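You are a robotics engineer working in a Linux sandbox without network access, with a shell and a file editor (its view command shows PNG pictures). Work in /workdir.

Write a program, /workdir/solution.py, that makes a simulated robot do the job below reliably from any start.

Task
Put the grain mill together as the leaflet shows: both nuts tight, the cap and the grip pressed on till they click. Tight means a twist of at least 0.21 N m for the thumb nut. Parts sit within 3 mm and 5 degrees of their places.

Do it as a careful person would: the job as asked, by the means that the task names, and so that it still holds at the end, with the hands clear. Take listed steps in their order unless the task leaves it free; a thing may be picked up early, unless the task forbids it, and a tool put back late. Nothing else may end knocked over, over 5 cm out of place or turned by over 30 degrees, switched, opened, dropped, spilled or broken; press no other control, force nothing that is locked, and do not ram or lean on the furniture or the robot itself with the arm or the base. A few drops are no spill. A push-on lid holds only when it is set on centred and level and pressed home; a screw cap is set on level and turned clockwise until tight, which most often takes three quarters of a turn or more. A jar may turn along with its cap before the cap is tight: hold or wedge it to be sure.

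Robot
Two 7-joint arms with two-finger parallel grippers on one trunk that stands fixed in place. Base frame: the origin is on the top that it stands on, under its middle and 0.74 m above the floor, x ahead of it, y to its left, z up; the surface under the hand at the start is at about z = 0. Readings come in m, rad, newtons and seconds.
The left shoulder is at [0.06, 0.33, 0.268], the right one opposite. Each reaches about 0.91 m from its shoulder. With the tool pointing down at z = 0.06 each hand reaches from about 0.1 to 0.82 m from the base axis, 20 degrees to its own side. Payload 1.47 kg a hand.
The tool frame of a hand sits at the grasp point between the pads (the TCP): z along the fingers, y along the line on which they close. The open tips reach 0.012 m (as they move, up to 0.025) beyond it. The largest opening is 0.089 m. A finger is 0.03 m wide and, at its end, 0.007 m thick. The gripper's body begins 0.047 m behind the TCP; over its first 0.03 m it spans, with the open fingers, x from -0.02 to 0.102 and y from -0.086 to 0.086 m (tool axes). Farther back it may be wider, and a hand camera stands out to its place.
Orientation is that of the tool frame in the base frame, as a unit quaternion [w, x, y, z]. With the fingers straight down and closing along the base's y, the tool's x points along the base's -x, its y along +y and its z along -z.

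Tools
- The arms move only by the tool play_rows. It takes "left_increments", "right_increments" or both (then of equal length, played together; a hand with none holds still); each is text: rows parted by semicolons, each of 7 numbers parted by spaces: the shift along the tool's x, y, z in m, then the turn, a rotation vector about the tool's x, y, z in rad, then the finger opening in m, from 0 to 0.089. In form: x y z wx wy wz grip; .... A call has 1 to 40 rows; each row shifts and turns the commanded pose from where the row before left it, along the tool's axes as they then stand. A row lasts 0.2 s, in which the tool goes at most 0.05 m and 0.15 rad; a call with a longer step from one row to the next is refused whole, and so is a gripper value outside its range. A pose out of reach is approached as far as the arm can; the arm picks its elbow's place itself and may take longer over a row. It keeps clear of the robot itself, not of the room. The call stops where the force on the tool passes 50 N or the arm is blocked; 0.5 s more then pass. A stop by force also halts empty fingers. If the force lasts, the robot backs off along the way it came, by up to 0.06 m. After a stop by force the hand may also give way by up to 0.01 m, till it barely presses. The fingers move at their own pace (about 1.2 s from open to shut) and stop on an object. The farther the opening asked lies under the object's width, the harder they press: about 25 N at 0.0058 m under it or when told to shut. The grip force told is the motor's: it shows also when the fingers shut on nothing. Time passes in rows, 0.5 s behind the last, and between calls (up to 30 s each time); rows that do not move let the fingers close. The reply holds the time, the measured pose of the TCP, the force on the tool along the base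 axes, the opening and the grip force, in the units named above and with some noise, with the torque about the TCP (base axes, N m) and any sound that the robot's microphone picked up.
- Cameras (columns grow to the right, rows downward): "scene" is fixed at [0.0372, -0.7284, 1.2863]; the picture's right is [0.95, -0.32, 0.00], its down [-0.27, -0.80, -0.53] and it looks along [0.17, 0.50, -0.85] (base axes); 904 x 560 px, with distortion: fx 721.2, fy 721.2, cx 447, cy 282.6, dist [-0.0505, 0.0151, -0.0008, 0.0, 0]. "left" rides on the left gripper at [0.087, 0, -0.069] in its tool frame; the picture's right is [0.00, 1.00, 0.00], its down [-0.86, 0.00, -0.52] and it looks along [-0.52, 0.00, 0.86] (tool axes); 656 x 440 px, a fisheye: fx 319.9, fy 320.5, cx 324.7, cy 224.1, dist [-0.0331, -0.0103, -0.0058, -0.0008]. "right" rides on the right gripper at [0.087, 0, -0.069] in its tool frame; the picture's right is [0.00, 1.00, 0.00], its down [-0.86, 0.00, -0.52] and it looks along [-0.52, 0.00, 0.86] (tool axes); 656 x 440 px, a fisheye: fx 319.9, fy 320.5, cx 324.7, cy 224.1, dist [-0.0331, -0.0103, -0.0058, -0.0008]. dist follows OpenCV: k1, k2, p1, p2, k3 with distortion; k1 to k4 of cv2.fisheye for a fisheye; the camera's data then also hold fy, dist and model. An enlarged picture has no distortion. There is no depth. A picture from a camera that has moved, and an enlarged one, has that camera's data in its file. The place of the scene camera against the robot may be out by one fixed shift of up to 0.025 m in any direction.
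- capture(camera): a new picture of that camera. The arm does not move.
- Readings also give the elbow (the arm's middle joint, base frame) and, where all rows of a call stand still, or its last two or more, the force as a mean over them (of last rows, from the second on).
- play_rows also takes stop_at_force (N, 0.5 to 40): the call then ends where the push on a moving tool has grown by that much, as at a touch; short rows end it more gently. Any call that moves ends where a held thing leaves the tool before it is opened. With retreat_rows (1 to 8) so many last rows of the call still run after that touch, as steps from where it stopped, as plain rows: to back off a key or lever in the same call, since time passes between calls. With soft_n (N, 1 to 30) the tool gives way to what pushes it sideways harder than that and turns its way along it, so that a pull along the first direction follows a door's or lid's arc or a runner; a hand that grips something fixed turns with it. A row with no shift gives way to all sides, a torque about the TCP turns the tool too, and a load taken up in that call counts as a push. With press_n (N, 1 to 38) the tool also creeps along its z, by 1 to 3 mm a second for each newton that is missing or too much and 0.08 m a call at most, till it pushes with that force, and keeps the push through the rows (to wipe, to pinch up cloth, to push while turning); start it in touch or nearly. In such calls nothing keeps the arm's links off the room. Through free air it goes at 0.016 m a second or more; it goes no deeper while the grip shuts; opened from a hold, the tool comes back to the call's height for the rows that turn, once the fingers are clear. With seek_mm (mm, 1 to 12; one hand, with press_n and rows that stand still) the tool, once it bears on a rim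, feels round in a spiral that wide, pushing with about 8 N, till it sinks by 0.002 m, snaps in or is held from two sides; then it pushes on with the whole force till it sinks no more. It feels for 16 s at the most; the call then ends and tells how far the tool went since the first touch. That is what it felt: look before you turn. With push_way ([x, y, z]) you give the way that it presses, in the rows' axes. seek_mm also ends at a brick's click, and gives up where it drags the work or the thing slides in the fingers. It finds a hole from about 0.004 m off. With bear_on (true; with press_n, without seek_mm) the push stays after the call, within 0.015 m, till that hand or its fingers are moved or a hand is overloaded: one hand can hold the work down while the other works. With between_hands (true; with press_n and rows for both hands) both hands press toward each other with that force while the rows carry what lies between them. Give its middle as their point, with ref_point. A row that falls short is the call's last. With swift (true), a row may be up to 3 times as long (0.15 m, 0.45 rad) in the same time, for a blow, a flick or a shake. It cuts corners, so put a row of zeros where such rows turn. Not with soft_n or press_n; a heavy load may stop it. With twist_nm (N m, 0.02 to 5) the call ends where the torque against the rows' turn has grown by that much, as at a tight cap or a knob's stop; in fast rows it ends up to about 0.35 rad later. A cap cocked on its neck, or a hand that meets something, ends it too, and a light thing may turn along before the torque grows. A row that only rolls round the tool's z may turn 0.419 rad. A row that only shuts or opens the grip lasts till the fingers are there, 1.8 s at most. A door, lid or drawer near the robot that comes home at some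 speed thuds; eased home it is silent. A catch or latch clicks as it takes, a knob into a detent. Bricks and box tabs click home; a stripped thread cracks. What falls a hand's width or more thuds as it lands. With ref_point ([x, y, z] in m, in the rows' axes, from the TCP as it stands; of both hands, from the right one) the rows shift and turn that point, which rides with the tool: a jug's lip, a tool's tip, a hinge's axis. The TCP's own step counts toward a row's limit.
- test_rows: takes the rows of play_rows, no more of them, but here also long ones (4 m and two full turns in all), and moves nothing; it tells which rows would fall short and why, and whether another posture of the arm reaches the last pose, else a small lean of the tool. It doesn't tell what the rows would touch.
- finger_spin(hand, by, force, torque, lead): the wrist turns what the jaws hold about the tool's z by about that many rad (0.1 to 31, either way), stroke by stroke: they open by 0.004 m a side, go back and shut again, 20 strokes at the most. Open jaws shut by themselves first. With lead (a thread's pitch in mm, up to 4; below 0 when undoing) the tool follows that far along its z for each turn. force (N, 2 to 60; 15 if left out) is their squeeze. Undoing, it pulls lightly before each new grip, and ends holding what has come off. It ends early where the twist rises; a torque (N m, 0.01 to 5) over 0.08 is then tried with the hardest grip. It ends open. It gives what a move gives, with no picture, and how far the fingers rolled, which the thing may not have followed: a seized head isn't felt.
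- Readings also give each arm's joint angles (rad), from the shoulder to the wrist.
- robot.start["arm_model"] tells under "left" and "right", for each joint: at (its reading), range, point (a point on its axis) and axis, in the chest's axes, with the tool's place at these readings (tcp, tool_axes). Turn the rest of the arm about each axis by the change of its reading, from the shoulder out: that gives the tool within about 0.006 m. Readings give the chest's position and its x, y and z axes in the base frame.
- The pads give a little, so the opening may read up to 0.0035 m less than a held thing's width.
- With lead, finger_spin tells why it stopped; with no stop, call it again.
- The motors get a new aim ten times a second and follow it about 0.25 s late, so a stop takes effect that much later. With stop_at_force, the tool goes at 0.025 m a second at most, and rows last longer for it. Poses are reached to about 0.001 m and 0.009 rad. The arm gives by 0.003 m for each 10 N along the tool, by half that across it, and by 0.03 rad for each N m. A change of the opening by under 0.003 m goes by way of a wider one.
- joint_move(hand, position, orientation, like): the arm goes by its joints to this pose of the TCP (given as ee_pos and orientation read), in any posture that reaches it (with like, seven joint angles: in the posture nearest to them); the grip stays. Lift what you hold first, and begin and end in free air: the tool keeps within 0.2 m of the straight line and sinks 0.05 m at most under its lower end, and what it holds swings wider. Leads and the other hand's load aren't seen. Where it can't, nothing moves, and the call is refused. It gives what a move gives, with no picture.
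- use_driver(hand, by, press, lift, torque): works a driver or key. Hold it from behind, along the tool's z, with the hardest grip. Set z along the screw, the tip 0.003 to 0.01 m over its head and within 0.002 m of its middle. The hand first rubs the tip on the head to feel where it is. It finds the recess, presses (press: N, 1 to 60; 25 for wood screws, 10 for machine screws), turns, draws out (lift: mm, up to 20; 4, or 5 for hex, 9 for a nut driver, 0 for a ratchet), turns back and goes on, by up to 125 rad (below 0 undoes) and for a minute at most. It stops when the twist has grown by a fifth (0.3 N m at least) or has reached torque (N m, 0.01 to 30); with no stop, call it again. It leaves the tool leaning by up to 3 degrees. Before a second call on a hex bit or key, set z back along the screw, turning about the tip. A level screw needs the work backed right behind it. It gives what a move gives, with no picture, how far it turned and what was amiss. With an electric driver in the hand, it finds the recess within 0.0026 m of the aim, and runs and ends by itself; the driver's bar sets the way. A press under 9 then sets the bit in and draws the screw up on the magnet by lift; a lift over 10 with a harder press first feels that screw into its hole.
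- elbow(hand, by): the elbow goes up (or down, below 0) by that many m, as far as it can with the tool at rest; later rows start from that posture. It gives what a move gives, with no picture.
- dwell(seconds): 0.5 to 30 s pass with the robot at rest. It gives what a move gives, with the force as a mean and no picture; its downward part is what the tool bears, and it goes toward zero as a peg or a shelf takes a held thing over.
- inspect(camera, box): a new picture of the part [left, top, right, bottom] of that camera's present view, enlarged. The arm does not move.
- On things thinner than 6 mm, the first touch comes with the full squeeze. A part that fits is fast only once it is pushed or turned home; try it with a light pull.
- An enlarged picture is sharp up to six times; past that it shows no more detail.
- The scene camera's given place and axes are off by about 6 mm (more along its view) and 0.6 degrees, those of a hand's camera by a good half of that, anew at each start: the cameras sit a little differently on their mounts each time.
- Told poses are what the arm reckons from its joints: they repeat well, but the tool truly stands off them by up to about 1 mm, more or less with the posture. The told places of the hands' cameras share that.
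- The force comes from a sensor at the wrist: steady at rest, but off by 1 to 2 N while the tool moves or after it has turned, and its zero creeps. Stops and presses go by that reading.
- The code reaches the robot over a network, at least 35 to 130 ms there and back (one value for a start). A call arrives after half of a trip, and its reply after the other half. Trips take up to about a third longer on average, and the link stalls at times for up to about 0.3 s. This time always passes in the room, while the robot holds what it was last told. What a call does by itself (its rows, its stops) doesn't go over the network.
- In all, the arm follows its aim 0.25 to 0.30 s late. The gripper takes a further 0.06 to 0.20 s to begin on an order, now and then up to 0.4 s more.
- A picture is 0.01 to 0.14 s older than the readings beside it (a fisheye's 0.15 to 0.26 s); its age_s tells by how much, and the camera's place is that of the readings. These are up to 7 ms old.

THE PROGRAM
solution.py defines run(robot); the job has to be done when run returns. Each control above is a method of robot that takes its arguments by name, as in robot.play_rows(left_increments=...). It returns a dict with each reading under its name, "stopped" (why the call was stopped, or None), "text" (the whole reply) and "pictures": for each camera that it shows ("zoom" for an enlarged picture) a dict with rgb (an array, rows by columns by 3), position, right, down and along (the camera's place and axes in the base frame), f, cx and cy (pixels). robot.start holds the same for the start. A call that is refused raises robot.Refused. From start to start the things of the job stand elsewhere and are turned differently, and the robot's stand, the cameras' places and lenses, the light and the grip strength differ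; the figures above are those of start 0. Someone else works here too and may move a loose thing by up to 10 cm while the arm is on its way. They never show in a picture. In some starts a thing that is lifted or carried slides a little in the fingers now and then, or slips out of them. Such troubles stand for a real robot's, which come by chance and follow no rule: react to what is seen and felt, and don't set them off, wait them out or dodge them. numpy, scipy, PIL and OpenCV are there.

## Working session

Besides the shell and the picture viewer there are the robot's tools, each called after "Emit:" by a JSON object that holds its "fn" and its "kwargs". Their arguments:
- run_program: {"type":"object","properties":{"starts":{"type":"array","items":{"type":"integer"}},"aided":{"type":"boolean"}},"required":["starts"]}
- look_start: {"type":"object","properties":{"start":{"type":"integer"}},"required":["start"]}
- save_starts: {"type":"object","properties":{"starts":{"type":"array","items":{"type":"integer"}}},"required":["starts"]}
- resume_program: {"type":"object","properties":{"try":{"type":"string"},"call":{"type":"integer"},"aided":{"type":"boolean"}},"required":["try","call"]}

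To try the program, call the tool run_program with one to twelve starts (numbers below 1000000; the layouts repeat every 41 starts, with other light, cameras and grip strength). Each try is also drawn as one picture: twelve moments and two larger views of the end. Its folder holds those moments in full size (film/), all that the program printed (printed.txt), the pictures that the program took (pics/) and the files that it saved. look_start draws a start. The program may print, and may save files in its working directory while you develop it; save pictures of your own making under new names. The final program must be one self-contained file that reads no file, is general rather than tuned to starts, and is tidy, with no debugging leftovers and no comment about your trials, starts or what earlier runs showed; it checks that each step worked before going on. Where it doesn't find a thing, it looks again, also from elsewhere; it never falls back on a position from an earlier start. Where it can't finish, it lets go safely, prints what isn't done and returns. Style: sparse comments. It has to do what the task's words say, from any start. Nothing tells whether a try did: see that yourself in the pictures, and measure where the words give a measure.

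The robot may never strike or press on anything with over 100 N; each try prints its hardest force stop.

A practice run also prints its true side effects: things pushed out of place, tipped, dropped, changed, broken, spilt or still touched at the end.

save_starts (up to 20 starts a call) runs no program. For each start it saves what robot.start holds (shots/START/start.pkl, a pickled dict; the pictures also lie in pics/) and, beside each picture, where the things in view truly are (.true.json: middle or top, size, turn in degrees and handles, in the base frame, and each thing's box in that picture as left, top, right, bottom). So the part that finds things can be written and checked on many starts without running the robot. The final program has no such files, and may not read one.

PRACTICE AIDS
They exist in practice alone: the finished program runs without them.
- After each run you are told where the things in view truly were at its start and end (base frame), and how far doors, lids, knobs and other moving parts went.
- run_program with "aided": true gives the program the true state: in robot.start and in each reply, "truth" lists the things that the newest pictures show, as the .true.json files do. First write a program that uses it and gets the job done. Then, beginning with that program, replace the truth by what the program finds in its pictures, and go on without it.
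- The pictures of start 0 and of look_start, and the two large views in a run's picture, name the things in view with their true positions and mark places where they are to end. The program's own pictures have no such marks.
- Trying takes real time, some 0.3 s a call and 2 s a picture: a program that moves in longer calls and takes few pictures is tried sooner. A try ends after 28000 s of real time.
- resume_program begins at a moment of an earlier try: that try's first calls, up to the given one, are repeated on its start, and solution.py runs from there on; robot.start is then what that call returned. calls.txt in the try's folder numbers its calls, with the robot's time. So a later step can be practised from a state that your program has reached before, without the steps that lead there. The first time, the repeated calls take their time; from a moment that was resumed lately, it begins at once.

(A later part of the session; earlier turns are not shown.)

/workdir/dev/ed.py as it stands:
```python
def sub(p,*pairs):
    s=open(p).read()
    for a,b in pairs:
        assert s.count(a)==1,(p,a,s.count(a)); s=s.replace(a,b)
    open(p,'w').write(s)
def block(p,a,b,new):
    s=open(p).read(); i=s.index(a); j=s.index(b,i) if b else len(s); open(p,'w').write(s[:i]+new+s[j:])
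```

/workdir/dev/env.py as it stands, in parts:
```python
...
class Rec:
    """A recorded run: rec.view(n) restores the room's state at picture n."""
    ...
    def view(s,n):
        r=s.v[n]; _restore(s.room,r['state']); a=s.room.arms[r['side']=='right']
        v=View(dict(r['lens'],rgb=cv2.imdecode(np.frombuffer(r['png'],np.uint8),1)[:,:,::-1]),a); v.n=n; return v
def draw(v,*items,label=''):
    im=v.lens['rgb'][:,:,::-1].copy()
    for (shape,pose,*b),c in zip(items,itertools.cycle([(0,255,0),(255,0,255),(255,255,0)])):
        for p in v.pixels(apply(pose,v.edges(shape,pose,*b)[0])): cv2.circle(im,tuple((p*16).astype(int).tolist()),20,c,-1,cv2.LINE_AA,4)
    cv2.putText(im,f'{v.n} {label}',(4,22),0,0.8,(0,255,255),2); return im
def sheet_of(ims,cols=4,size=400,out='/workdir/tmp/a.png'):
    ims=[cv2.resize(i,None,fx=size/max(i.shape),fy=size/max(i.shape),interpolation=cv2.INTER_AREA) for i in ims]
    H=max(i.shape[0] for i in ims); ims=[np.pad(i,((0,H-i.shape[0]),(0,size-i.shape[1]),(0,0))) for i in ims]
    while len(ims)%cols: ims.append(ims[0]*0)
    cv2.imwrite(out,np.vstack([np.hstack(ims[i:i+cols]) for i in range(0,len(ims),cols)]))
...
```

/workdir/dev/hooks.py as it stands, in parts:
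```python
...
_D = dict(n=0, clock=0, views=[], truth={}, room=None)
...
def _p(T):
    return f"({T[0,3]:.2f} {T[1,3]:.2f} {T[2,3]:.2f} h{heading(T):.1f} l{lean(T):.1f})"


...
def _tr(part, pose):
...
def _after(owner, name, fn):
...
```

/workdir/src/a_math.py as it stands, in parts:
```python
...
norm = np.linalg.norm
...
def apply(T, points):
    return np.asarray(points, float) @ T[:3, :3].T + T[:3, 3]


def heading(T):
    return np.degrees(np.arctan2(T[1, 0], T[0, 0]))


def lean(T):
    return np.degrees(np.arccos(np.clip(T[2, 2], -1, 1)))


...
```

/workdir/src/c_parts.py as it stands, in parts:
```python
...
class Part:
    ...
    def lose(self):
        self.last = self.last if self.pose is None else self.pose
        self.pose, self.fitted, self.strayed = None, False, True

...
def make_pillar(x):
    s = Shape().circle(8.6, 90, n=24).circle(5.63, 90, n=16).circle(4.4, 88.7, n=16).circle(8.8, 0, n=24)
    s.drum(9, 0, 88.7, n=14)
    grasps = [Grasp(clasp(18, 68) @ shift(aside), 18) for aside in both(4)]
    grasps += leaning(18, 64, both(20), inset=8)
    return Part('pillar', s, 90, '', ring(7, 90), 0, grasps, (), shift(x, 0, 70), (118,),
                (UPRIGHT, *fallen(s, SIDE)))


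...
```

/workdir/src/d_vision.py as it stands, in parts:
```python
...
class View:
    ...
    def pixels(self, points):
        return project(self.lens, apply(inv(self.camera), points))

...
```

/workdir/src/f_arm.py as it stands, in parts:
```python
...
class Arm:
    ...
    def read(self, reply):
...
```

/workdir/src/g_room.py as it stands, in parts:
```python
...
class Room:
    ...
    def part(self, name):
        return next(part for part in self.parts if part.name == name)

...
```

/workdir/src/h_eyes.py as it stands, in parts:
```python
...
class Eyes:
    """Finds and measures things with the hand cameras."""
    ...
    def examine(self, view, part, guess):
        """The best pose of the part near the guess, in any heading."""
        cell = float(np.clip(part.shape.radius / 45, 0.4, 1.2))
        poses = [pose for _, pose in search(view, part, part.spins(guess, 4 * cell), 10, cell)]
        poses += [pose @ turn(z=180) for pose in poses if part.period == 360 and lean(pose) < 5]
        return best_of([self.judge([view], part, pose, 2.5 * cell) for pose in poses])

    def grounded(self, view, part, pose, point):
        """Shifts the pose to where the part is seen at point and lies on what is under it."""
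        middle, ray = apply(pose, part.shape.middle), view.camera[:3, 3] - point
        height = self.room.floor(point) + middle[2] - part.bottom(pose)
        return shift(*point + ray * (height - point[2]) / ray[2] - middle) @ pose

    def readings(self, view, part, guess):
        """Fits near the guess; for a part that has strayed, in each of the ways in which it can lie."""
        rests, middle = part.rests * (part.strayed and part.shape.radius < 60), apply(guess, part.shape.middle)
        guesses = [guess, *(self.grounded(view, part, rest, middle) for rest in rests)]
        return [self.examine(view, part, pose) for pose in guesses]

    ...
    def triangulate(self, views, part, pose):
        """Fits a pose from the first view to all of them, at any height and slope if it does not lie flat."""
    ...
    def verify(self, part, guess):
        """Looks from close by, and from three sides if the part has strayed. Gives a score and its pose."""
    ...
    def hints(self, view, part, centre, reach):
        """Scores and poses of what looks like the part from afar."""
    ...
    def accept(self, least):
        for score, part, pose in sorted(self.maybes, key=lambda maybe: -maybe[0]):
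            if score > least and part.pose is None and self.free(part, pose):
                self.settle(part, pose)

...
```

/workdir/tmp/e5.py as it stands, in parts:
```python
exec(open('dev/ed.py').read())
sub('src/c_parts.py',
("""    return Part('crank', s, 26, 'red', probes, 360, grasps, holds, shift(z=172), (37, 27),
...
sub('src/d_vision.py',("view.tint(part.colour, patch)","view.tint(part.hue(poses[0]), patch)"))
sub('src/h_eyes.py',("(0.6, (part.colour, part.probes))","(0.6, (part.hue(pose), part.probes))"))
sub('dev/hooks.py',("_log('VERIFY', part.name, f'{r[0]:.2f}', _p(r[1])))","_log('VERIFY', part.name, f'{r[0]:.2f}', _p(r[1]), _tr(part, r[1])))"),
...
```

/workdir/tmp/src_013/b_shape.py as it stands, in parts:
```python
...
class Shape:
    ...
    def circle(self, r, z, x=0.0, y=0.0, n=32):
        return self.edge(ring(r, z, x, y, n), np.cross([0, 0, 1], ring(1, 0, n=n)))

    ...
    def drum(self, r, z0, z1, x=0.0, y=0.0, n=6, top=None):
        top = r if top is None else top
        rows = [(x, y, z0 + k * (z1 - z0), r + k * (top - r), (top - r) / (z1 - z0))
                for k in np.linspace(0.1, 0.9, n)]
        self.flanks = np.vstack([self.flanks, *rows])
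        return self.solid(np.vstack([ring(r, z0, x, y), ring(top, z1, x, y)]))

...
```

Emit:
{"fn": "run_program", "kwargs": {"starts": [0,8,14,11,12,13,15,16], "aided": true}}

```text
start 0: the program ran to its end; ended at 391 s after 249 calls; force stops 0; side effects: none; picture: runs/020_start0/film.png
truly, at the start (base frame, m): meal drawer middle [0.659, 0.154, 0.019], turned 140.0 degrees; bearing bush middle [0.362, 0.209, 0.012], turned 72.0 degrees; bed stone middle [0.269, 0.247, 0.009], turned -148.0 degrees; spindle middle [0.405, -0.146, 0.09], turned -96.0 degrees; runner stone middle [0.475, 0.138, 0.01], turned 87.0 degrees; feed worm middle [0.475, 0.007, 0.011], turned -63.0 degrees; stone case middle [0.279, 0.468, 0.027], turned -35.0 degrees; grain hopper middle [0.547, 0.46, 0.023], turned 159.0 degrees; bridge bar middle [0.455, -0.237, 0.026], turned -96.0 degrees; pillar middle [0.396, -0.23, 0.053], turned -96.0 degrees; pillar middle [0.388, -0.305, 0.053], turned -96.0 degrees; crank middle [0.203, -0.235, 0.015], turned -20.0 degrees; thumb nut middle [0.077, -0.045, 0.008], turned -91.0 degrees; thumb nut middle [0.103, -0.24, 0.008], turned 94.0 degrees; spindle cap middle [0.388, -0.424, 0.008], turned 113.0 degrees; crank grip middle [0.531, -0.23, 0.025], turned 146.0 degrees
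truly, at the end (base frame, m): meal drawer middle [0.659, 0.154, 0.019], turned 140.0 degrees; bearing bush middle [0.358, 0.035, 0.062], turned 82.0 degrees; bed stone middle [0.358, 0.035, 0.071], turned 90.0 degrees; spindle middle [0.403, -0.146, 0.09], turned -105.0 degrees; runner stone middle [0.475, 0.138, 0.01], turned 87.0 degrees; feed worm middle [0.475, 0.007, 0.011], turned -63.0 degrees; stone case middle [0.279, 0.468, 0.027], turned -35.0 degrees; grain hopper middle [0.547, 0.46, 0.023], turned 159.0 degrees; bridge bar middle [0.455, -0.236, 0.026], turned -96.0 degrees; pillar middle [0.395, -0.23, 0.053], turned -96.0 degrees; pillar middle [0.388, -0.305, 0.053], turned -96.0 degrees; crank middle [0.203, -0.235, 0.015], turned -20.0 degrees; thumb nut middle [0.077, -0.045, 0.008], turned -91.0 degrees; thumb nut middle [0.103, -0.24, 0.008], turned 94.0 degrees; spindle cap middle [0.388, -0.424, 0.008], turned 113.0 degrees; crank grip middle [0.531, -0.23, 0.025], turned 146.0 degrees
CRASH spindle TypeError("can't multiply sequence by non-int of type 'numpy.bool'")
CRASH spindle TypeError("can't multiply sequence by non-int of type 'numpy.bool'")
CRASH spindle TypeError("can't multiply sequence by non-int of type 'numpy.bool'")
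CRASH spindle TypeError("can't multiply sequence by non-int of type 'numpy.bool'")
CRASH spindle TypeError("can't multiply sequence by non-int of type 'numpy.bool'")
CRASH spindle TypeError("can't multiply sequence by non-int of type 'numpy.bool'")
GAVEUP spindle crash
END 2

start 8: the program ran to its end; ended at 325 s after 226 calls; force stops 0; side effects: none; picture: runs/020_start8/film.png
truly, at the start (base frame, m): meal drawer middle [0.678, 0.258, 0.019], turned 123.0 degrees; bearing bush middle [0.218, 0.038, 0.012], turned 28.0 degrees; bed stone middle [0.081, 0.151, 0.009], turned -101.0 degrees; spindle middle [0.408, -0.17, 0.09], turned -90.0 degrees; runner stone middle [0.176, 0.461, 0.01], turned -76.0 degrees; feed worm middle [0.12, -0.019, 0.011], turned -92.0 degrees; stone case middle [0.426, 0.361, 0.027], turned -62.0 degrees; grain hopper middle [0.544, 0.105, 0.023], turned -5.0 degrees; bridge bar middle [0.468, -0.255, 0.026], turned -90.0 degrees; pillar middle [0.408, -0.255, 0.053], turned -90.0 degrees; pillar middle [0.408, -0.33, 0.053], turned -90.0 degrees; crank middle [0.443, -0.458, 0.015], turned -14.0 degrees; thumb nut middle [0.297, 0.208, 0.008], turned 169.0 degrees; thumb nut middle [0.34, -0.096, 0.008], turned 149.0 degrees; spindle cap middle [0.212, -0.165, 0.008], turned 82.0 degrees; crank grip middle [0.282, -0.301, 0.025], turned -42.0 degrees
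truly, at the end (base frame, m): meal drawer middle [0.678, 0.258, 0.019], turned 123.0 degrees; bearing bush middle [0.358, 0.035, 0.062], turned -28.0 degrees; bed stone middle [0.358, 0.034, 0.071], turned -90.0 degrees; spindle middle [0.408, -0.17, 0.09], turned -90.0 degrees; runner stone middle [0.176, 0.461, 0.01], turned -76.0 degrees; feed worm middle [0.12, -0.019, 0.011], turned -92.0 degrees; stone case middle [0.426, 0.361, 0.027], turned -62.0 degrees; grain hopper middle [0.544, 0.105, 0.023], turned -5.0 degrees; bridge bar middle [0.468, -0.255, 0.026], turned -90.0 degrees; pillar middle [0.408, -0.255, 0.053], turned -90.0 degrees; pillar middle [0.408, -0.33, 0.053], turned -90.0 degrees; crank middle [0.443, -0.458, 0.015], turned -14.0 degrees; thumb nut middle [0.297, 0.208, 0.008], turned 169.0 degrees; thumb nut middle [0.34, -0.096, 0.008], turned 149.0 degrees; spindle cap middle [0.212, -0.165, 0.008], turned 82.0 degrees; crank grip middle [0.282, -0.301, 0.025], turned -42.0 degrees
CRASH spindle TypeError("can't multiply sequence by non-int of type 'numpy.bool'")
CRASH spindle TypeError("can't multiply sequence by non-int of type 'numpy.bool'")
CRASH spindle TypeError("can't multiply sequence by non-int of type 'numpy.bool'")
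CRASH spindle TypeError("can't multiply sequence by non-int of type 'numpy.bool'")
CRASH spindle TypeError("can't multiply sequence by non-int of type 'numpy.bool'")
CRASH spindle TypeError("can't multiply sequence by non-int of type 'numpy.bool'")
GAVEUP spindle crash
END 2

start 14: the program ran to its end; ended at 204 s after 158 calls; force stops 0; side effects: none; picture: runs/020_start14/film.png
truly, at the start (base frame, m): meal drawer middle [0.598, 0.127, 0.019], turned 44.0 degrees; bearing bush middle [0.322, 0.273, 0.012], turned 69.0 degrees; bed stone middle [0.183, 0.204, 0.009], turned -16.0 degrees; spindle middle [0.388, -0.251, 0.09], turned -95.0 degrees; runner stone middle [0.421, 0.137, 0.01], turned 74.0 degrees; feed worm middle [0.234, 0.069, 0.011], turned 92.0 degrees; stone case middle [0.31, 0.389, 0.027], turned -20.0 degrees; grain hopper middle [0.598, 0.313, 0.023], turned -91.0 degrees; bridge bar middle [0.441, -0.341, 0.026], turned -95.0 degrees; pillar middle [0.382, -0.336, 0.053], turned -95.0 degrees; pillar middle [0.376, -0.411, 0.053], turned -95.0 degrees; crank middle [0.234, -0.444, 0.015], turned -98.0 degrees; thumb nut middle [0.325, 0.113, 0.008], turned 33.0 degrees; thumb nut middle [0.194, -0.064, 0.008], turned 18.0 degrees; spindle cap middle [0.177, -0.207, 0.008], turned 12.0 degrees; crank grip middle [0.526, -0.259, 0.025], turned 28.0 degrees
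truly, at the end (base frame, m): meal drawer middle [0.598, 0.127, 0.019], turned 44.0 degrees; bearing bush middle [0.248, 0.318, 0.012], turned 70.0 degrees; bed stone middle [0.183, 0.204, 0.009], turned -16.0 degrees; spindle middle [0.388, -0.251, 0.09], turned -95.0 degrees; runner stone middle [0.421, 0.137, 0.01], turned 74.0 degrees; feed worm middle [0.234, 0.069, 0.011], turned 92.0 degrees; stone case middle [0.31, 0.389, 0.027], turned -20.0 degrees; grain hopper middle [0.598, 0.313, 0.023], turned -91.0 degrees; bridge bar middle [0.441, -0.341, 0.026], turned -95.0 degrees; pillar middle [0.382, -0.336, 0.053], turned -95.0 degrees; pillar middle [0.376, -0.411, 0.053], turned -95.0 degrees; crank middle [0.234, -0.444, 0.015], turned -98.0 degrees; thumb nut middle [0.325, 0.113, 0.008], turned 33.0 degrees; thumb nut middle [0.194, -0.064, 0.008], turned 18.0 degrees; spindle cap middle [0.177, -0.207, 0.008], turned 12.0 degrees; crank grip middle [0.526, -0.259, 0.025], turned 28.0 degrees
CRASH bearing bush TypeError("can't multiply sequence by non-int of type 'numpy.bool'")
CRASH bearing bush TypeError("can't multiply sequence by non-int of type 'numpy.bool'")
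CRASH bearing bush TypeError("can't multiply sequence by non-int of type 'numpy.bool'")
CRASH bearing bush TypeError("can't multiply sequence by non-int of type 'numpy.bool'")
CRASH bearing bush TypeError("can't multiply sequence by non-int of type 'numpy.bool'")
CRASH bearing bush TypeError("can't multiply sequence by non-int of type 'numpy.bool'")
GAVEUP bearing bush crash
END 0

start 11: the program ran to its end; ended at 349 s after 254 calls; force stops 0; side effects: none; picture: runs/020_start11/film.png
truly, at the start (base frame, m): meal drawer middle [0.541, -0.01, 0.019], turned 11.0 degrees; bearing bush middle [0.131, -0.228, 0.012], turned 178.0 degrees; bed stone middle [0.289, 0.075, 0.009], turned 177.0 degrees; spindle middle [0.338, -0.356, 0.09], turned -88.0 degrees; runner stone middle [0.21, 0.243, 0.01], turned 130.0 degrees; feed worm middle [0.425, -0.172, 0.011], turned 17.0 degrees; stone case middle [0.118, 0.104, 0.027], turned -172.0 degrees; grain hopper middle [0.427, 0.361, 0.023], turned -71.0 degrees; bridge bar middle [0.4, -0.44, 0.026], turned -88.0 degrees; pillar middle [0.34, -0.441, 0.053], turned -88.0 degrees; pillar middle [0.342, -0.516, 0.053], turned -88.0 degrees; crank middle [0.289, -0.286, 0.015], turned -171.0 degrees; thumb nut middle [0.1, -0.515, 0.008], turned 165.0 degrees; thumb nut middle [0.46, -0.245, 0.008], turned -48.0 degrees; spindle cap middle [0.039, -0.413, 0.008], turned -7.0 degrees; crank grip middle [0.191, -0.153, 0.025], turned -130.0 degrees
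truly, at the end (base frame, m): meal drawer middle [0.541, -0.01, 0.019], turned 11.0 degrees; bearing bush middle [0.308, -0.115, 0.062], turned 122.0 degrees; bed stone middle [0.309, -0.116, 0.071], turned 90.0 degrees; spindle middle [0.338, -0.352, 0.09], turned -86.0 degrees; runner stone middle [0.21, 0.243, 0.01], turned 130.0 degrees; feed worm middle [0.425, -0.172, 0.011], turned 17.0 degrees; stone case middle [0.118, 0.104, 0.027], turned -172.0 degrees; grain hopper middle [0.427, 0.361, 0.023], turned -71.0 degrees; bridge bar middle [0.4, -0.437, 0.026], turned -89.0 degrees; pillar middle [0.34, -0.436, 0.053], turned -88.0 degrees; pillar middle [0.341, -0.512, 0.053], turned -89.0 degrees; crank middle [0.289, -0.286, 0.015], turned -171.0 degrees; thumb nut middle [0.1, -0.515, 0.008], turned 165.0 degrees; thumb nut middle [0.46, -0.245, 0.008], turned -48.0 degrees; spindle cap middle [0.039, -0.413, 0.008], turned -7.0 degrees; crank grip middle [0.191, -0.153, 0.025], turned -130.0 degrees
CRASH spindle TypeError("can't multiply sequence by non-int of type 'numpy.bool'")
CRASH spindle TypeError("can't multiply sequence by non-int of type 'numpy.bool'")
CRASH spindle TypeError("can't multiply sequence by non-int of type 'numpy.bool'")
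CRASH spindle TypeError("can't multiply sequence by non-int of type 'numpy.bool'")
CRASH spindle TypeError("can't multiply sequence by non-int of type 'numpy.bool'")
CRASH spindle TypeError("can't multiply sequence by non-int of type 'numpy.bool'")
GAVEUP spindle crash
END 2

start 12: the program ran to its end; ended at 351 s after 240 calls; force stops 0; side effects: none; picture: runs/020_start12/film.png
truly, at the start (base frame, m): meal drawer middle [0.425, 0.082, 0.019], turned -145.0 degrees; bearing bush middle [0.208, 0.105, 0.012], turned -16.0 degrees; bed stone middle [0.145, 0.173, 0.009], turned -18.0 degrees; spindle middle [0.286, -0.253, 0.09], turned -85.0 degrees; runner stone middle [0.053, 0.219, 0.01], turned 164.0 degrees; feed worm middle [0.136, 0.052, 0.011], turned 129.0 degrees; stone case middle [0.282, 0.375, 0.027], turned 13.0 degrees; grain hopper middle [0.524, 0.261, 0.023], turned 107.0 degrees; bridge bar middle [0.353, -0.332, 0.026], turned -85.0 degrees; pillar middle [0.294, -0.337, 0.053], turned -85.0 degrees; pillar middle [0.3, -0.412, 0.053], turned -85.0 degrees; crank middle [0.074, -0.156, 0.015], turned -160.0 degrees; thumb nut middle [0.325, -0.525, 0.008], turned 136.0 degrees; thumb nut middle [0.378, -0.107, 0.008], turned -28.0 degrees; spindle cap middle [0.058, -0.471, 0.008], turned 3.0 degrees; crank grip middle [0.431, -0.238, 0.025], turned -102.0 degrees
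truly, at the end (base frame, m): meal drawer middle [0.425, 0.082, 0.019], turned -145.0 degrees; bearing bush middle [0.258, -0.065, 0.062], turned -89.0 degrees; bed stone middle [0.258, -0.065, 0.071], turned 90.0 degrees; spindle middle [0.26, -0.327, 0.015], turned -100.0 degrees; runner stone middle [0.053, 0.219, 0.01], turned 164.0 degrees; feed worm middle [0.136, 0.052, 0.011], turned 129.0 degrees; stone case middle [0.282, 0.375, 0.027], turned 13.0 degrees; grain hopper middle [0.524, 0.261, 0.023], turned 107.0 degrees; bridge bar middle [0.353, -0.332, 0.026], turned -85.0 degrees; pillar middle [0.293, -0.337, 0.053], turned -85.0 degrees; pillar middle [0.3, -0.412, 0.053], turned -85.0 degrees; crank middle [0.074, -0.156, 0.015], turned -160.0 degrees; thumb nut middle [0.325, -0.525, 0.008], turned 136.0 degrees; thumb nut middle [0.378, -0.107, 0.008], turned -28.0 degrees; spindle cap middle [0.058, -0.471, 0.008], turned 3.0 degrees; crank grip middle [0.431, -0.238, 0.025], turned -102.0 degrees
CRASH spindle TypeError("can't multiply sequence by non-int of type 'numpy.bool'")
CRASH spindle TypeError("can't multiply sequence by non-int of type 'numpy.bool'")
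CRASH spindle TypeError("can't multiply sequence by non-int of type 'numpy.bool'")
CRASH spindle TypeError("can't multiply sequence by non-int of type 'numpy.bool'")
CRASH spindle TypeError("can't multiply sequence by non-int of type 'numpy.bool'")
CRASH spindle TypeError("can't multiply sequence by non-int of type 'numpy.bool'")
GAVEUP spindle crash
END 2

start 13: the program ran to its end; ended at 280 s after 202 calls; force stops 0; side effects: none; picture: runs/020_start13/film.png
truly, at the start (base frame, m): meal drawer middle [0.592, 0.116, 0.019], turned -99.0 degrees; bearing bush middle [0.432, -0.029, 0.012], turned -179.0 degrees; bed stone middle [0.131, -0.075, 0.009], turned -122.0 degrees; spindle middle [0.365, -0.247, 0.09], turned -91.0 degrees; runner stone middle [0.241, 0.334, 0.01], turned -141.0 degrees; feed worm middle [0.166, 0.153, 0.011], turned 19.0 degrees; stone case middle [0.296, 0.167, 0.027], turned -57.0 degrees; grain hopper middle [0.488, 0.25, 0.023], turned 104.0 degrees; bridge bar middle [0.424, -0.332, 0.026], turned -91.0 degrees; pillar middle [0.364, -0.332, 0.053], turned -91.0 degrees; pillar middle [0.364, -0.407, 0.053], turned -91.0 degrees; crank middle [0.176, -0.191, 0.015], turned -80.0 degrees; thumb nut middle [0.273, -0.52, 0.008], turned 175.0 degrees; thumb nut middle [0.465, -0.108, 0.008], turned -68.0 degrees; spindle cap middle [0.192, -0.295, 0.008], turned -141.0 degrees; crank grip middle [0.181, -0.36, 0.025], turned -104.0 degrees
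truly, at the end (base frame, m): meal drawer middle [0.592, 0.116, 0.019], turned -99.0 degrees; bearing bush middle [0.308, -0.065, 0.062], turned 156.0 degrees; bed stone middle [0.309, -0.066, 0.071], turned -90.0 degrees; spindle middle [0.363, -0.247, 0.09], turned -98.0 degrees; runner stone middle [0.241, 0.334, 0.01], turned -141.0 degrees; feed worm middle [0.166, 0.153, 0.011], turned 19.0 degrees; stone case middle [0.296, 0.167, 0.027], turned -57.0 degrees; grain hopper middle [0.488, 0.25, 0.023], turned 104.0 degrees; bridge bar middle [0.423, -0.333, 0.026], turned -90.0 degrees; pillar middle [0.363, -0.333, 0.053], turned -90.0 degrees; pillar middle [0.362, -0.407, 0.053], turned -90.0 degrees; crank middle [0.176, -0.191, 0.015], turned -80.0 degrees; thumb nut middle [0.273, -0.52, 0.008], turned 175.0 degrees; thumb nut middle [0.465, -0.108, 0.008], turned -68.0 degrees; spindle cap middle [0.192, -0.295, 0.008], turned -141.0 degrees; crank grip middle [0.181, -0.36, 0.025], turned -104.0 degrees
CRASH spindle TypeError("can't multiply sequence by non-int of type 'numpy.bool'")
CRASH spindle TypeError("can't multiply sequence by non-int of type 'numpy.bool'")
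CRASH spindle TypeError("can't multiply sequence by non-int of type 'numpy.bool'")
CRASH spindle TypeError("can't multiply sequence by non-int of type 'numpy.bool'")
CRASH spindle TypeError("can't multiply sequence by non-int of type 'numpy.bool'")
CRASH spindle TypeError("can't multiply sequence by non-int of type 'numpy.bool'")
GAVEUP spindle crash
END 2

start 15: the program ran to its end; ended at 311 s after 217 calls; force stops 0; side effects: none; picture: runs/020_start15/film.png
truly, at the start (base frame, m): meal drawer middle [0.434, 0.233, 0.019], turned -17.0 degrees; bearing bush middle [0.44, 0.035, 0.012], turned -81.0 degrees; bed stone middle [0.263, 0.338, 0.009], turned -47.0 degrees; spindle middle [0.285, -0.103, 0.09], turned -67.0 degrees; runner stone middle [0.157, 0.536, 0.01], turned -22.0 degrees; feed worm middle [0.366, 0.414, 0.011], turned 107.0 degrees; stone case middle [0.344, 0.527, 0.027], turned -149.0 degrees; grain hopper middle [0.6, 0.358, 0.023], turned 138.0 degrees; bridge bar middle [0.374, -0.157, 0.026], turned -67.0 degrees; pillar middle [0.319, -0.181, 0.053], turned -67.0 degrees; pillar middle [0.348, -0.25, 0.053], turned -67.0 degrees; crank middle [0.102, 0.064, 0.015], turned -63.0 degrees; thumb nut middle [0.405, -0.392, 0.008], turned 24.0 degrees; thumb nut middle [0.423, 0.083, 0.008], turned -5.0 degrees; spindle cap middle [0.106, -0.063, 0.008], turned 144.0 degrees; crank grip middle [0.157, -0.254, 0.025], turned -109.0 degrees
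truly, at the end (base frame, m): meal drawer middle [0.434, 0.233, 0.019], turned -17.0 degrees; bearing bush middle [0.308, 0.085, 0.062], turned -60.0 degrees; bed stone middle [0.308, 0.086, 0.071], turned 90.0 degrees; spindle middle [0.285, -0.103, 0.09], turned -53.0 degrees; runner stone middle [0.157, 0.536, 0.01], turned -22.0 degrees; feed worm middle [0.366, 0.414, 0.011], turned 107.0 degrees; stone case middle [0.344, 0.527, 0.027], turned -149.0 degrees; grain hopper middle [0.6, 0.358, 0.023], turned 138.0 degrees; bridge bar middle [0.374, -0.157, 0.026], turned -67.0 degrees; pillar middle [0.319, -0.181, 0.053], turned -67.0 degrees; pillar middle [0.348, -0.25, 0.053], turned -67.0 degrees; crank middle [0.102, 0.064, 0.015], turned -63.0 degrees; thumb nut middle [0.405, -0.392, 0.008], turned 24.0 degrees; thumb nut middle [0.423, 0.083, 0.008], turned -5.0 degrees; spindle cap middle [0.106, -0.063, 0.008], turned 144.0 degrees; crank grip middle [0.157, -0.254, 0.025], turned -109.0 degrees
CRASH spindle TypeError("can't multiply sequence by non-int of type 'numpy.bool'")
CRASH spindle TypeError("can't multiply sequence by non-int of type 'numpy.bool'")
CRASH spindle TypeError("can't multiply sequence by non-int of type 'numpy.bool'")
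CRASH spindle TypeError("can't multiply sequence by non-int of type 'numpy.bool'")
CRASH spindle TypeError("can't multiply sequence by non-int of type 'numpy.bool'")
CRASH spindle TypeError("can't multiply sequence by non-int of type 'numpy.bool'")
GAVEUP spindle crash
END 2

start 16: the program ran to its end; ended at 278 s after 201 calls; force stops 0; side effects: none; picture: runs/020_start16/film.png
truly, at the start (base frame, m): meal drawer middle [0.375, 0.229, 0.019], turned 76.0 degrees; bearing bush middle [0.191, 0.104, 0.012], turned 21.0 degrees; bed stone middle [0.507, 0.052, 0.009], turned 42.0 degrees; spindle middle [0.462, -0.186, 0.09], turned -92.0 degrees; runner stone middle [0.374, 0.352, 0.01], turned -27.0 degrees; feed worm middle [0.486, 0.21, 0.011], turned -33.0 degrees; stone case middle [0.272, 0.473, 0.027], turned 85.0 degrees; grain hopper middle [0.575, 0.351, 0.023], turned 171.0 degrees; bridge bar middle [0.519, -0.274, 0.026], turned -92.0 degrees; pillar middle [0.459, -0.271, 0.053], turned -92.0 degrees; pillar middle [0.455, -0.346, 0.053], turned -92.0 degrees; crank middle [0.179, 0.003, 0.015], turned -12.0 degrees; thumb nut middle [0.182, -0.299, 0.008], turned 47.0 degrees; thumb nut middle [0.318, -0.361, 0.008], turned -68.0 degrees; spindle cap middle [0.286, -0.179, 0.008], turned -122.0 degrees; crank grip middle [0.286, -0.102, 0.025], turned -109.0 degrees
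truly, at the end (base frame, m): meal drawer middle [0.375, 0.229, 0.019], turned 76.0 degrees; bearing bush middle [0.358, 0.035, 0.062], turned 97.0 degrees; bed stone middle [0.358, 0.034, 0.071], turned 90.0 degrees; spindle middle [0.463, -0.186, 0.09], turned -78.0 degrees; runner stone middle [0.374, 0.352, 0.01], turned -27.0 degrees; feed worm middle [0.486, 0.21, 0.011], turned -33.0 degrees; stone case middle [0.272, 0.473, 0.027], turned 85.0 degrees; grain hopper middle [0.575, 0.351, 0.023], turned 171.0 degrees; bridge bar middle [0.519, -0.274, 0.026], turned -92.0 degrees; pillar middle [0.459, -0.271, 0.053], turned -92.0 degrees; pillar middle [0.456, -0.346, 0.053], turned -92.0 degrees; crank middle [0.179, 0.003, 0.015], turned -12.0 degrees; thumb nut middle [0.182, -0.299, 0.008], turned 47.0 degrees; thumb nut middle [0.318, -0.361, 0.008], turned -68.0 degrees; spindle cap middle [0.286, -0.179, 0.008], turned -122.0 degrees; crank grip middle [0.286, -0.102, 0.025], turned -109.0 degrees
CRASH spindle TypeError("can't multiply sequence by non-int of type 'numpy.bool'")
CRASH spindle TypeError("can't multiply sequence by non-int of type 'numpy.bool'")
CRASH spindle TypeError("can't multiply sequence by non-int of type 'numpy.bool'")
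CRASH spindle TypeError("can't multiply sequence by non-int of type 'numpy.bool'")
CRASH spindle TypeError("can't multiply sequence by non-int of type 'numpy.bool'")
CRASH spindle TypeError("can't multiply sequence by non-int of type 'numpy.bool'")
GAVEUP spindle crash
END 2
```

```bash
cd /workdir && python - <<'EOF'
exec(open('dev/ed.py').read())
sub('src/h_eyes.py',("""        rests, middle = part.rests * (part.strayed and part.shape.radius < 60), apply(guess, part.shape.middle)
        guesses = [guess, *(self.grounded(view, part, rest, middle) for rest in rests)]
""","""        rests = part.rests if part.strayed and part.shape.radius < 60 else ()
        guesses = [guess, *(self.grounded(view, part, rest, apply(guess, part.shape.middle)) for rest in rests)]
"""))
EOF
cat > tmp/t21.py <<'EOF'
# t21.py RUN partidx wide n1 n2 n3: scan with recorded views
exec(open('/workdir/dev/env.py').read())
rec=Rec(sys.argv[1]); room=rec.room; part=room.parts[int(sys.argv[2])]
ns=list(map(int,sys.argv[3:])); vs=[rec.view(n) for n in ns]; guess=part.pose; part.lose()
it=itertools.cycle(vs); Eyes.close_up=lambda *x: next(it); Eyes.look_at=lambda *x: vs[0].arm
_after(Eyes,'triangulate',lambda r,e,v,p,g: print(' tri',_p(g),round(r[0],2),_p(r[1])))
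t=time.time(); s,P=rec.eyes.verify(part,guess); _D['truth']=rec.v[ns[-1]]['truth']; print(s,_p(P),_tr(part,P),time.time()-t)
sheet_of([draw(v,(part.shape,P)) for v in vs],3,550)
rec.eyes.maybes=[(s,part,P)]; rec.eyes.accept(0.3); print(part.pose is not None)
EOF
grep "track pillar" runs/019_start0/log.txt | sed -n '1,40p' | awk '{print $1,$5,$6,$7,$9}' | tr '\n' ';'
```

```text
[274 (394.85 -230.50 8.05 l0.2);[275 (387.00 -304.84 8.15 l0.3);[308 (395.75 -231.13 8.01 l0.2);[309 (387.86 -305.67 7.96 l0.2);[339 (395.87 -230.59 7.98 l0.1);[341 (395.30 -230.33 7.88 l0.0);[349 (387.08 -305.73 8.05 l0.0);[373 (326.11 -193.90 8.80 l85.3);[374 (388.41 -305.14 8.05 l0.1);[401 (388.01 -306.45 8.06 l0.4);[403 (388.16 -304.86 7.84 l0.1);[411 (324.06 -199.65 8.81 l86.6);[424 (399.75 -226.75 19.35 l91.4);[426 (410.31 -134.73 29.08 l90.6);[486 (409.48 -133.73 29.78 l91.5);[628 (324.46 -196.85 8.81 l86.0);[629 (409.51 -136.94 29.24 l89.7);[639 (324.27 -195.19 8.80 l85.3);[640 (409.67 -136.83 30.55 l89.7);[643 (409.49 -133.52 31.41 l90.6);[650 (323.72 -197.34 8.73 l81.3);[651 (407.61 -137.48 30.57 l89.8);[654 (410.76 -134.49 31.19 l90.3);[656 (399.49 -234.22 34.68 l94.3);[670 (323.02 -200.38 8.67 l79.2);[701 (332.86 -102.95 8.47 l73.5);[702 (335.80 -21.27 71.66 l92.3);[718 (332.73 -102.61 8.36 l68.5);[720 (333.57 -100.02 8.31 l67.6);[728 (333.44 -97.33 8.29 l67.3);[729 (374.12 -59.99 71.12 l91.7);[733 (327.40 -171.71 8.20 l65.9);[740 (329.54 -161.11 8.26 l66.8);[749 (347.44 -92.60 8.30 l67.6);[750 (383.61 30.84 67.47 l87.2);[757 (344.84 -90.43 8.24 l66.5);[770 (382.06 28.19 70.00 l90.7);
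```

```bash
cd /workdir && python tmp/t21.py 019_start0 9 640 643 654; python tmp/t21.py 019_start5 13 993 995 1006;  python tmp/t21.py 019_start0 9 640 643 654 >/dev/null
```

```text
0.3330815899416632 (405.62 -136.39 17.01 h84.9 l90.3) TRUE off [67. 16. -0.] tilt 90 1.1947228908538818
True
 tri (620.24 294.71 20.63 h-130.3 l92.6) 0.46 (621.14 295.08 10.44 h-130.2 l90.0)
 tri (614.81 287.44 11.15 h-130.4 l90.0) 0.39 (615.03 287.59 10.55 h-130.4 l90.0)
 tri (572.96 235.86 11.04 h51.1 l90.0) 0.28 (573.06 235.87 10.96 h51.2 l90.0)
0.46302294008979805 (621.14 295.08 10.44 h-130.2 l90.0) TRUE off [ 2.  4. -1.] tilt 90 2.9153614044189453
True
```

View /workdir/tmp/a.png

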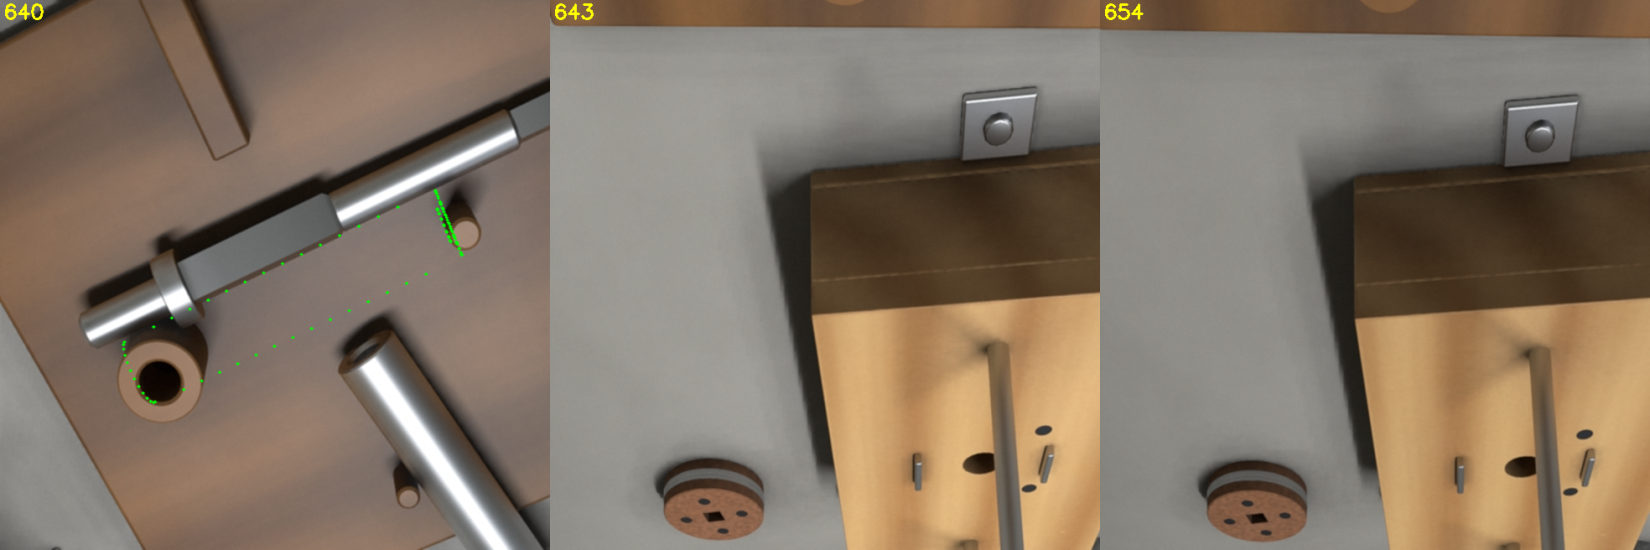

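```bash
cd /workdir && python - <<'EOF'
exec(open('dev/ed.py').read())
sub('src/c_parts.py',("    s.drum(9, 0, 88.7, n=14)\n","    s.circle(5.63, 0, n=16).circle(4.4, 0, n=16).drum(9, 0, 88.7, n=22)\n"))
EOF
grep -E "(track|identify) spindle" runs/019_start8/log.txt | sed -n '1,70p' | awk '$5>0.45||/track/{print $1,$3,$5,$6,$7,$8,$NF}' | tr '\n' ';'
```

```text
[291 track (408.01 -171.57 9.94 h-179.4 l0.3);[293 track (407.06 -170.72 9.89 h-178.9 l0.3);[317 identify 0.47 (483.10 -365.92 27.38 l95.9);[318 identify 0.48 (413.27 -82.81 10.59 l92.3);[330 identify 0.48 (486.46 -368.84 23.09 l95.9);[343 identify 0.53 (362.80 37.78 50.44 l1.1);[348 track (372.59 27.16 50.44 h-165.6 l1.3);[353 track (375.00 25.28 50.17 h97.9 l1.1);[355 track (366.08 13.84 48.96 h98.9 l6.8);[367 identify 0.48 (513.57 -139.26 15.17 l94.4);[377 identify 0.46 (381.25 23.55 50.38 l6.9);[381 identify 0.49 (356.92 32.22 49.52 l0.8);[382 identify 0.60 (357.76 30.89 73.89 l0.4);[426 identify 0.47 (419.39 154.07 17.71 l95.4);
```

```bash
cd /workdir && cat > tmp/t22.py <<'EOF'
exec(open('/workdir/dev/env.py').read())
rec=Rec('019_start8'); room=rec.room; part=room.parts[3]
ns=[n for n in rec.v if 296<n<450]
T=[t for t in rec.v[ns[0]]['truth'] if t['name']=='spindle'][0]; print(T); c=np.multiply(T['centre'],1000)
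vs=[]
for n in ns:
    v=rec.view(n); uv=v.pixels(c[None])[0]
    if (abs(uv/v.size-.5)<(.33 if v.lens.get('model')=='fisheye' else .2)).all(): vs.append(v)
print([(v.n,v.lens.get('model')) for v in vs])
rec.view(ns[1]); part.lose(); ims=[]
for v in [v for v in vs if v.lens.get('model')=='fisheye'][:3]:
    h=sorted(rec.eyes.hints(v,part,c,190),key=lambda h:-h[0]); print(v.n,[(round(s,2),(apply(P,part.shape.middle)-c).round().tolist(),round(heading(P))) for s,P in h])
    ims.append(draw(v,*[(part.shape,P) for s,P in h if s>.45 and lean(P)>40]))
    g=min(h,key=lambda h:norm(apply(h[1],part.shape.middle)-c))[1]
zs=[v for v in vs if v.lens.get('model')!='fisheye']
for v in zs[:6]:
    s,P=rec.eyes.examine(v,part,g); print(v.n,s,_p(P)); ims.append(draw(v,(part.shape,P)))
t=time.time(); s,P=rec.eyes.triangulate([zs[0],*[v for v in vs if v.lens.get('model')=='fisheye'][1:3]],part,rec.eyes.examine(zs[0],part,g)[1]); print(s,_p(P),apply(P,part.shape.middle)-c,time.time()-t)
sheet_of(ims,3,600)
EOF
python tmp/t22.py
```

```text
{'name': 'spindle', 'centre': [0.326, -0.191, 0.021], 'size': [0.019, 0.019, 0.159], 'yaw': -73.0, 'tilt': 104, 'foot_top_z': [-0.008, 0.05]}
[(306, 'fisheye'), (316, 'fisheye'), (329, 'fisheye'), (331, None), (341, None), (375, 'fisheye'), (390, 'fisheye'), (392, None), (413, None), (421, None), (423, 'fisheye'), (428, None), (429, None), (434, 'fisheye')]
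306 [(0.73, [155.0, -104.0, -6.0], -92), (0.73, [155.0, -25.0, -6.0], 92), (0.6, [81.0, 21.0, 68.0], -179), (0.5, [-189.0, -189.0, 58.0], 0), (0.5, [-166.0, -189.0, 58.0], 0), (0.5, [-142.0, -189.0, 58.0], 0), (0.5, [31.0, 225.0, 108.0], -90), (0.5, [31.0, 225.0, 132.0], -90)]
316 [(0.75, [158.0, -104.0, -6.0], -88), (0.74, [101.0, 178.0, -14.0], -92), (0.73, [147.0, -189.0, -14.0], 0), (0.6, [81.0, 21.0, 68.0], -179), (0.5, [-189.0, -189.0, 58.0], 0), (0.5, [-166.0, -189.0, 58.0], 0), (0.5, [-142.0, -189.0, 58.0], 0), (0.5, [31.0, 225.0, 108.0], -90), (0.5, [31.0, 225.0, 132.0], -90)]
329 [(0.73, [99.0, 178.0, -14.0], -88), (0.72, [94.0, 176.0, 48.0], -96), (0.7, [160.0, -106.0, -6.0], -92), (0.6, [81.0, 21.0, 68.0], -179), (0.5, [-189.0, -189.0, 58.0], 0), (0.5, [-166.0, -189.0, 58.0], 0), (0.5, [-142.0, -189.0, 58.0], 0), (0.5, [31.0, 225.0, 108.0], -90), (0.5, [31.0, 225.0, 132.0], -90)]
331 0.32501439508274843 (415.57 -175.01 9.93 h-116.5 l1.1)
341 0.31950225154024503 (406.01 -168.10 9.88 h-144.1 l0.6)
392 0.33473527939438696 (415.64 -175.38 9.83 h-115.1 l1.1)
413 0.2761741009323375 (402.53 -163.15 9.89 h-149.0 l1.3)
421 0.5604643216875078 (407.63 -175.24 9.86 h-102.7 l1.5)
428 0.2348760903946912 (394.82 -178.89 9.88 h-146.2 l1.1)
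0.5266260436909797 (410.34 -173.29 11.30 h-111.8 l4.4) [89.41 14.36 69.56] 3.3217008113861084
```

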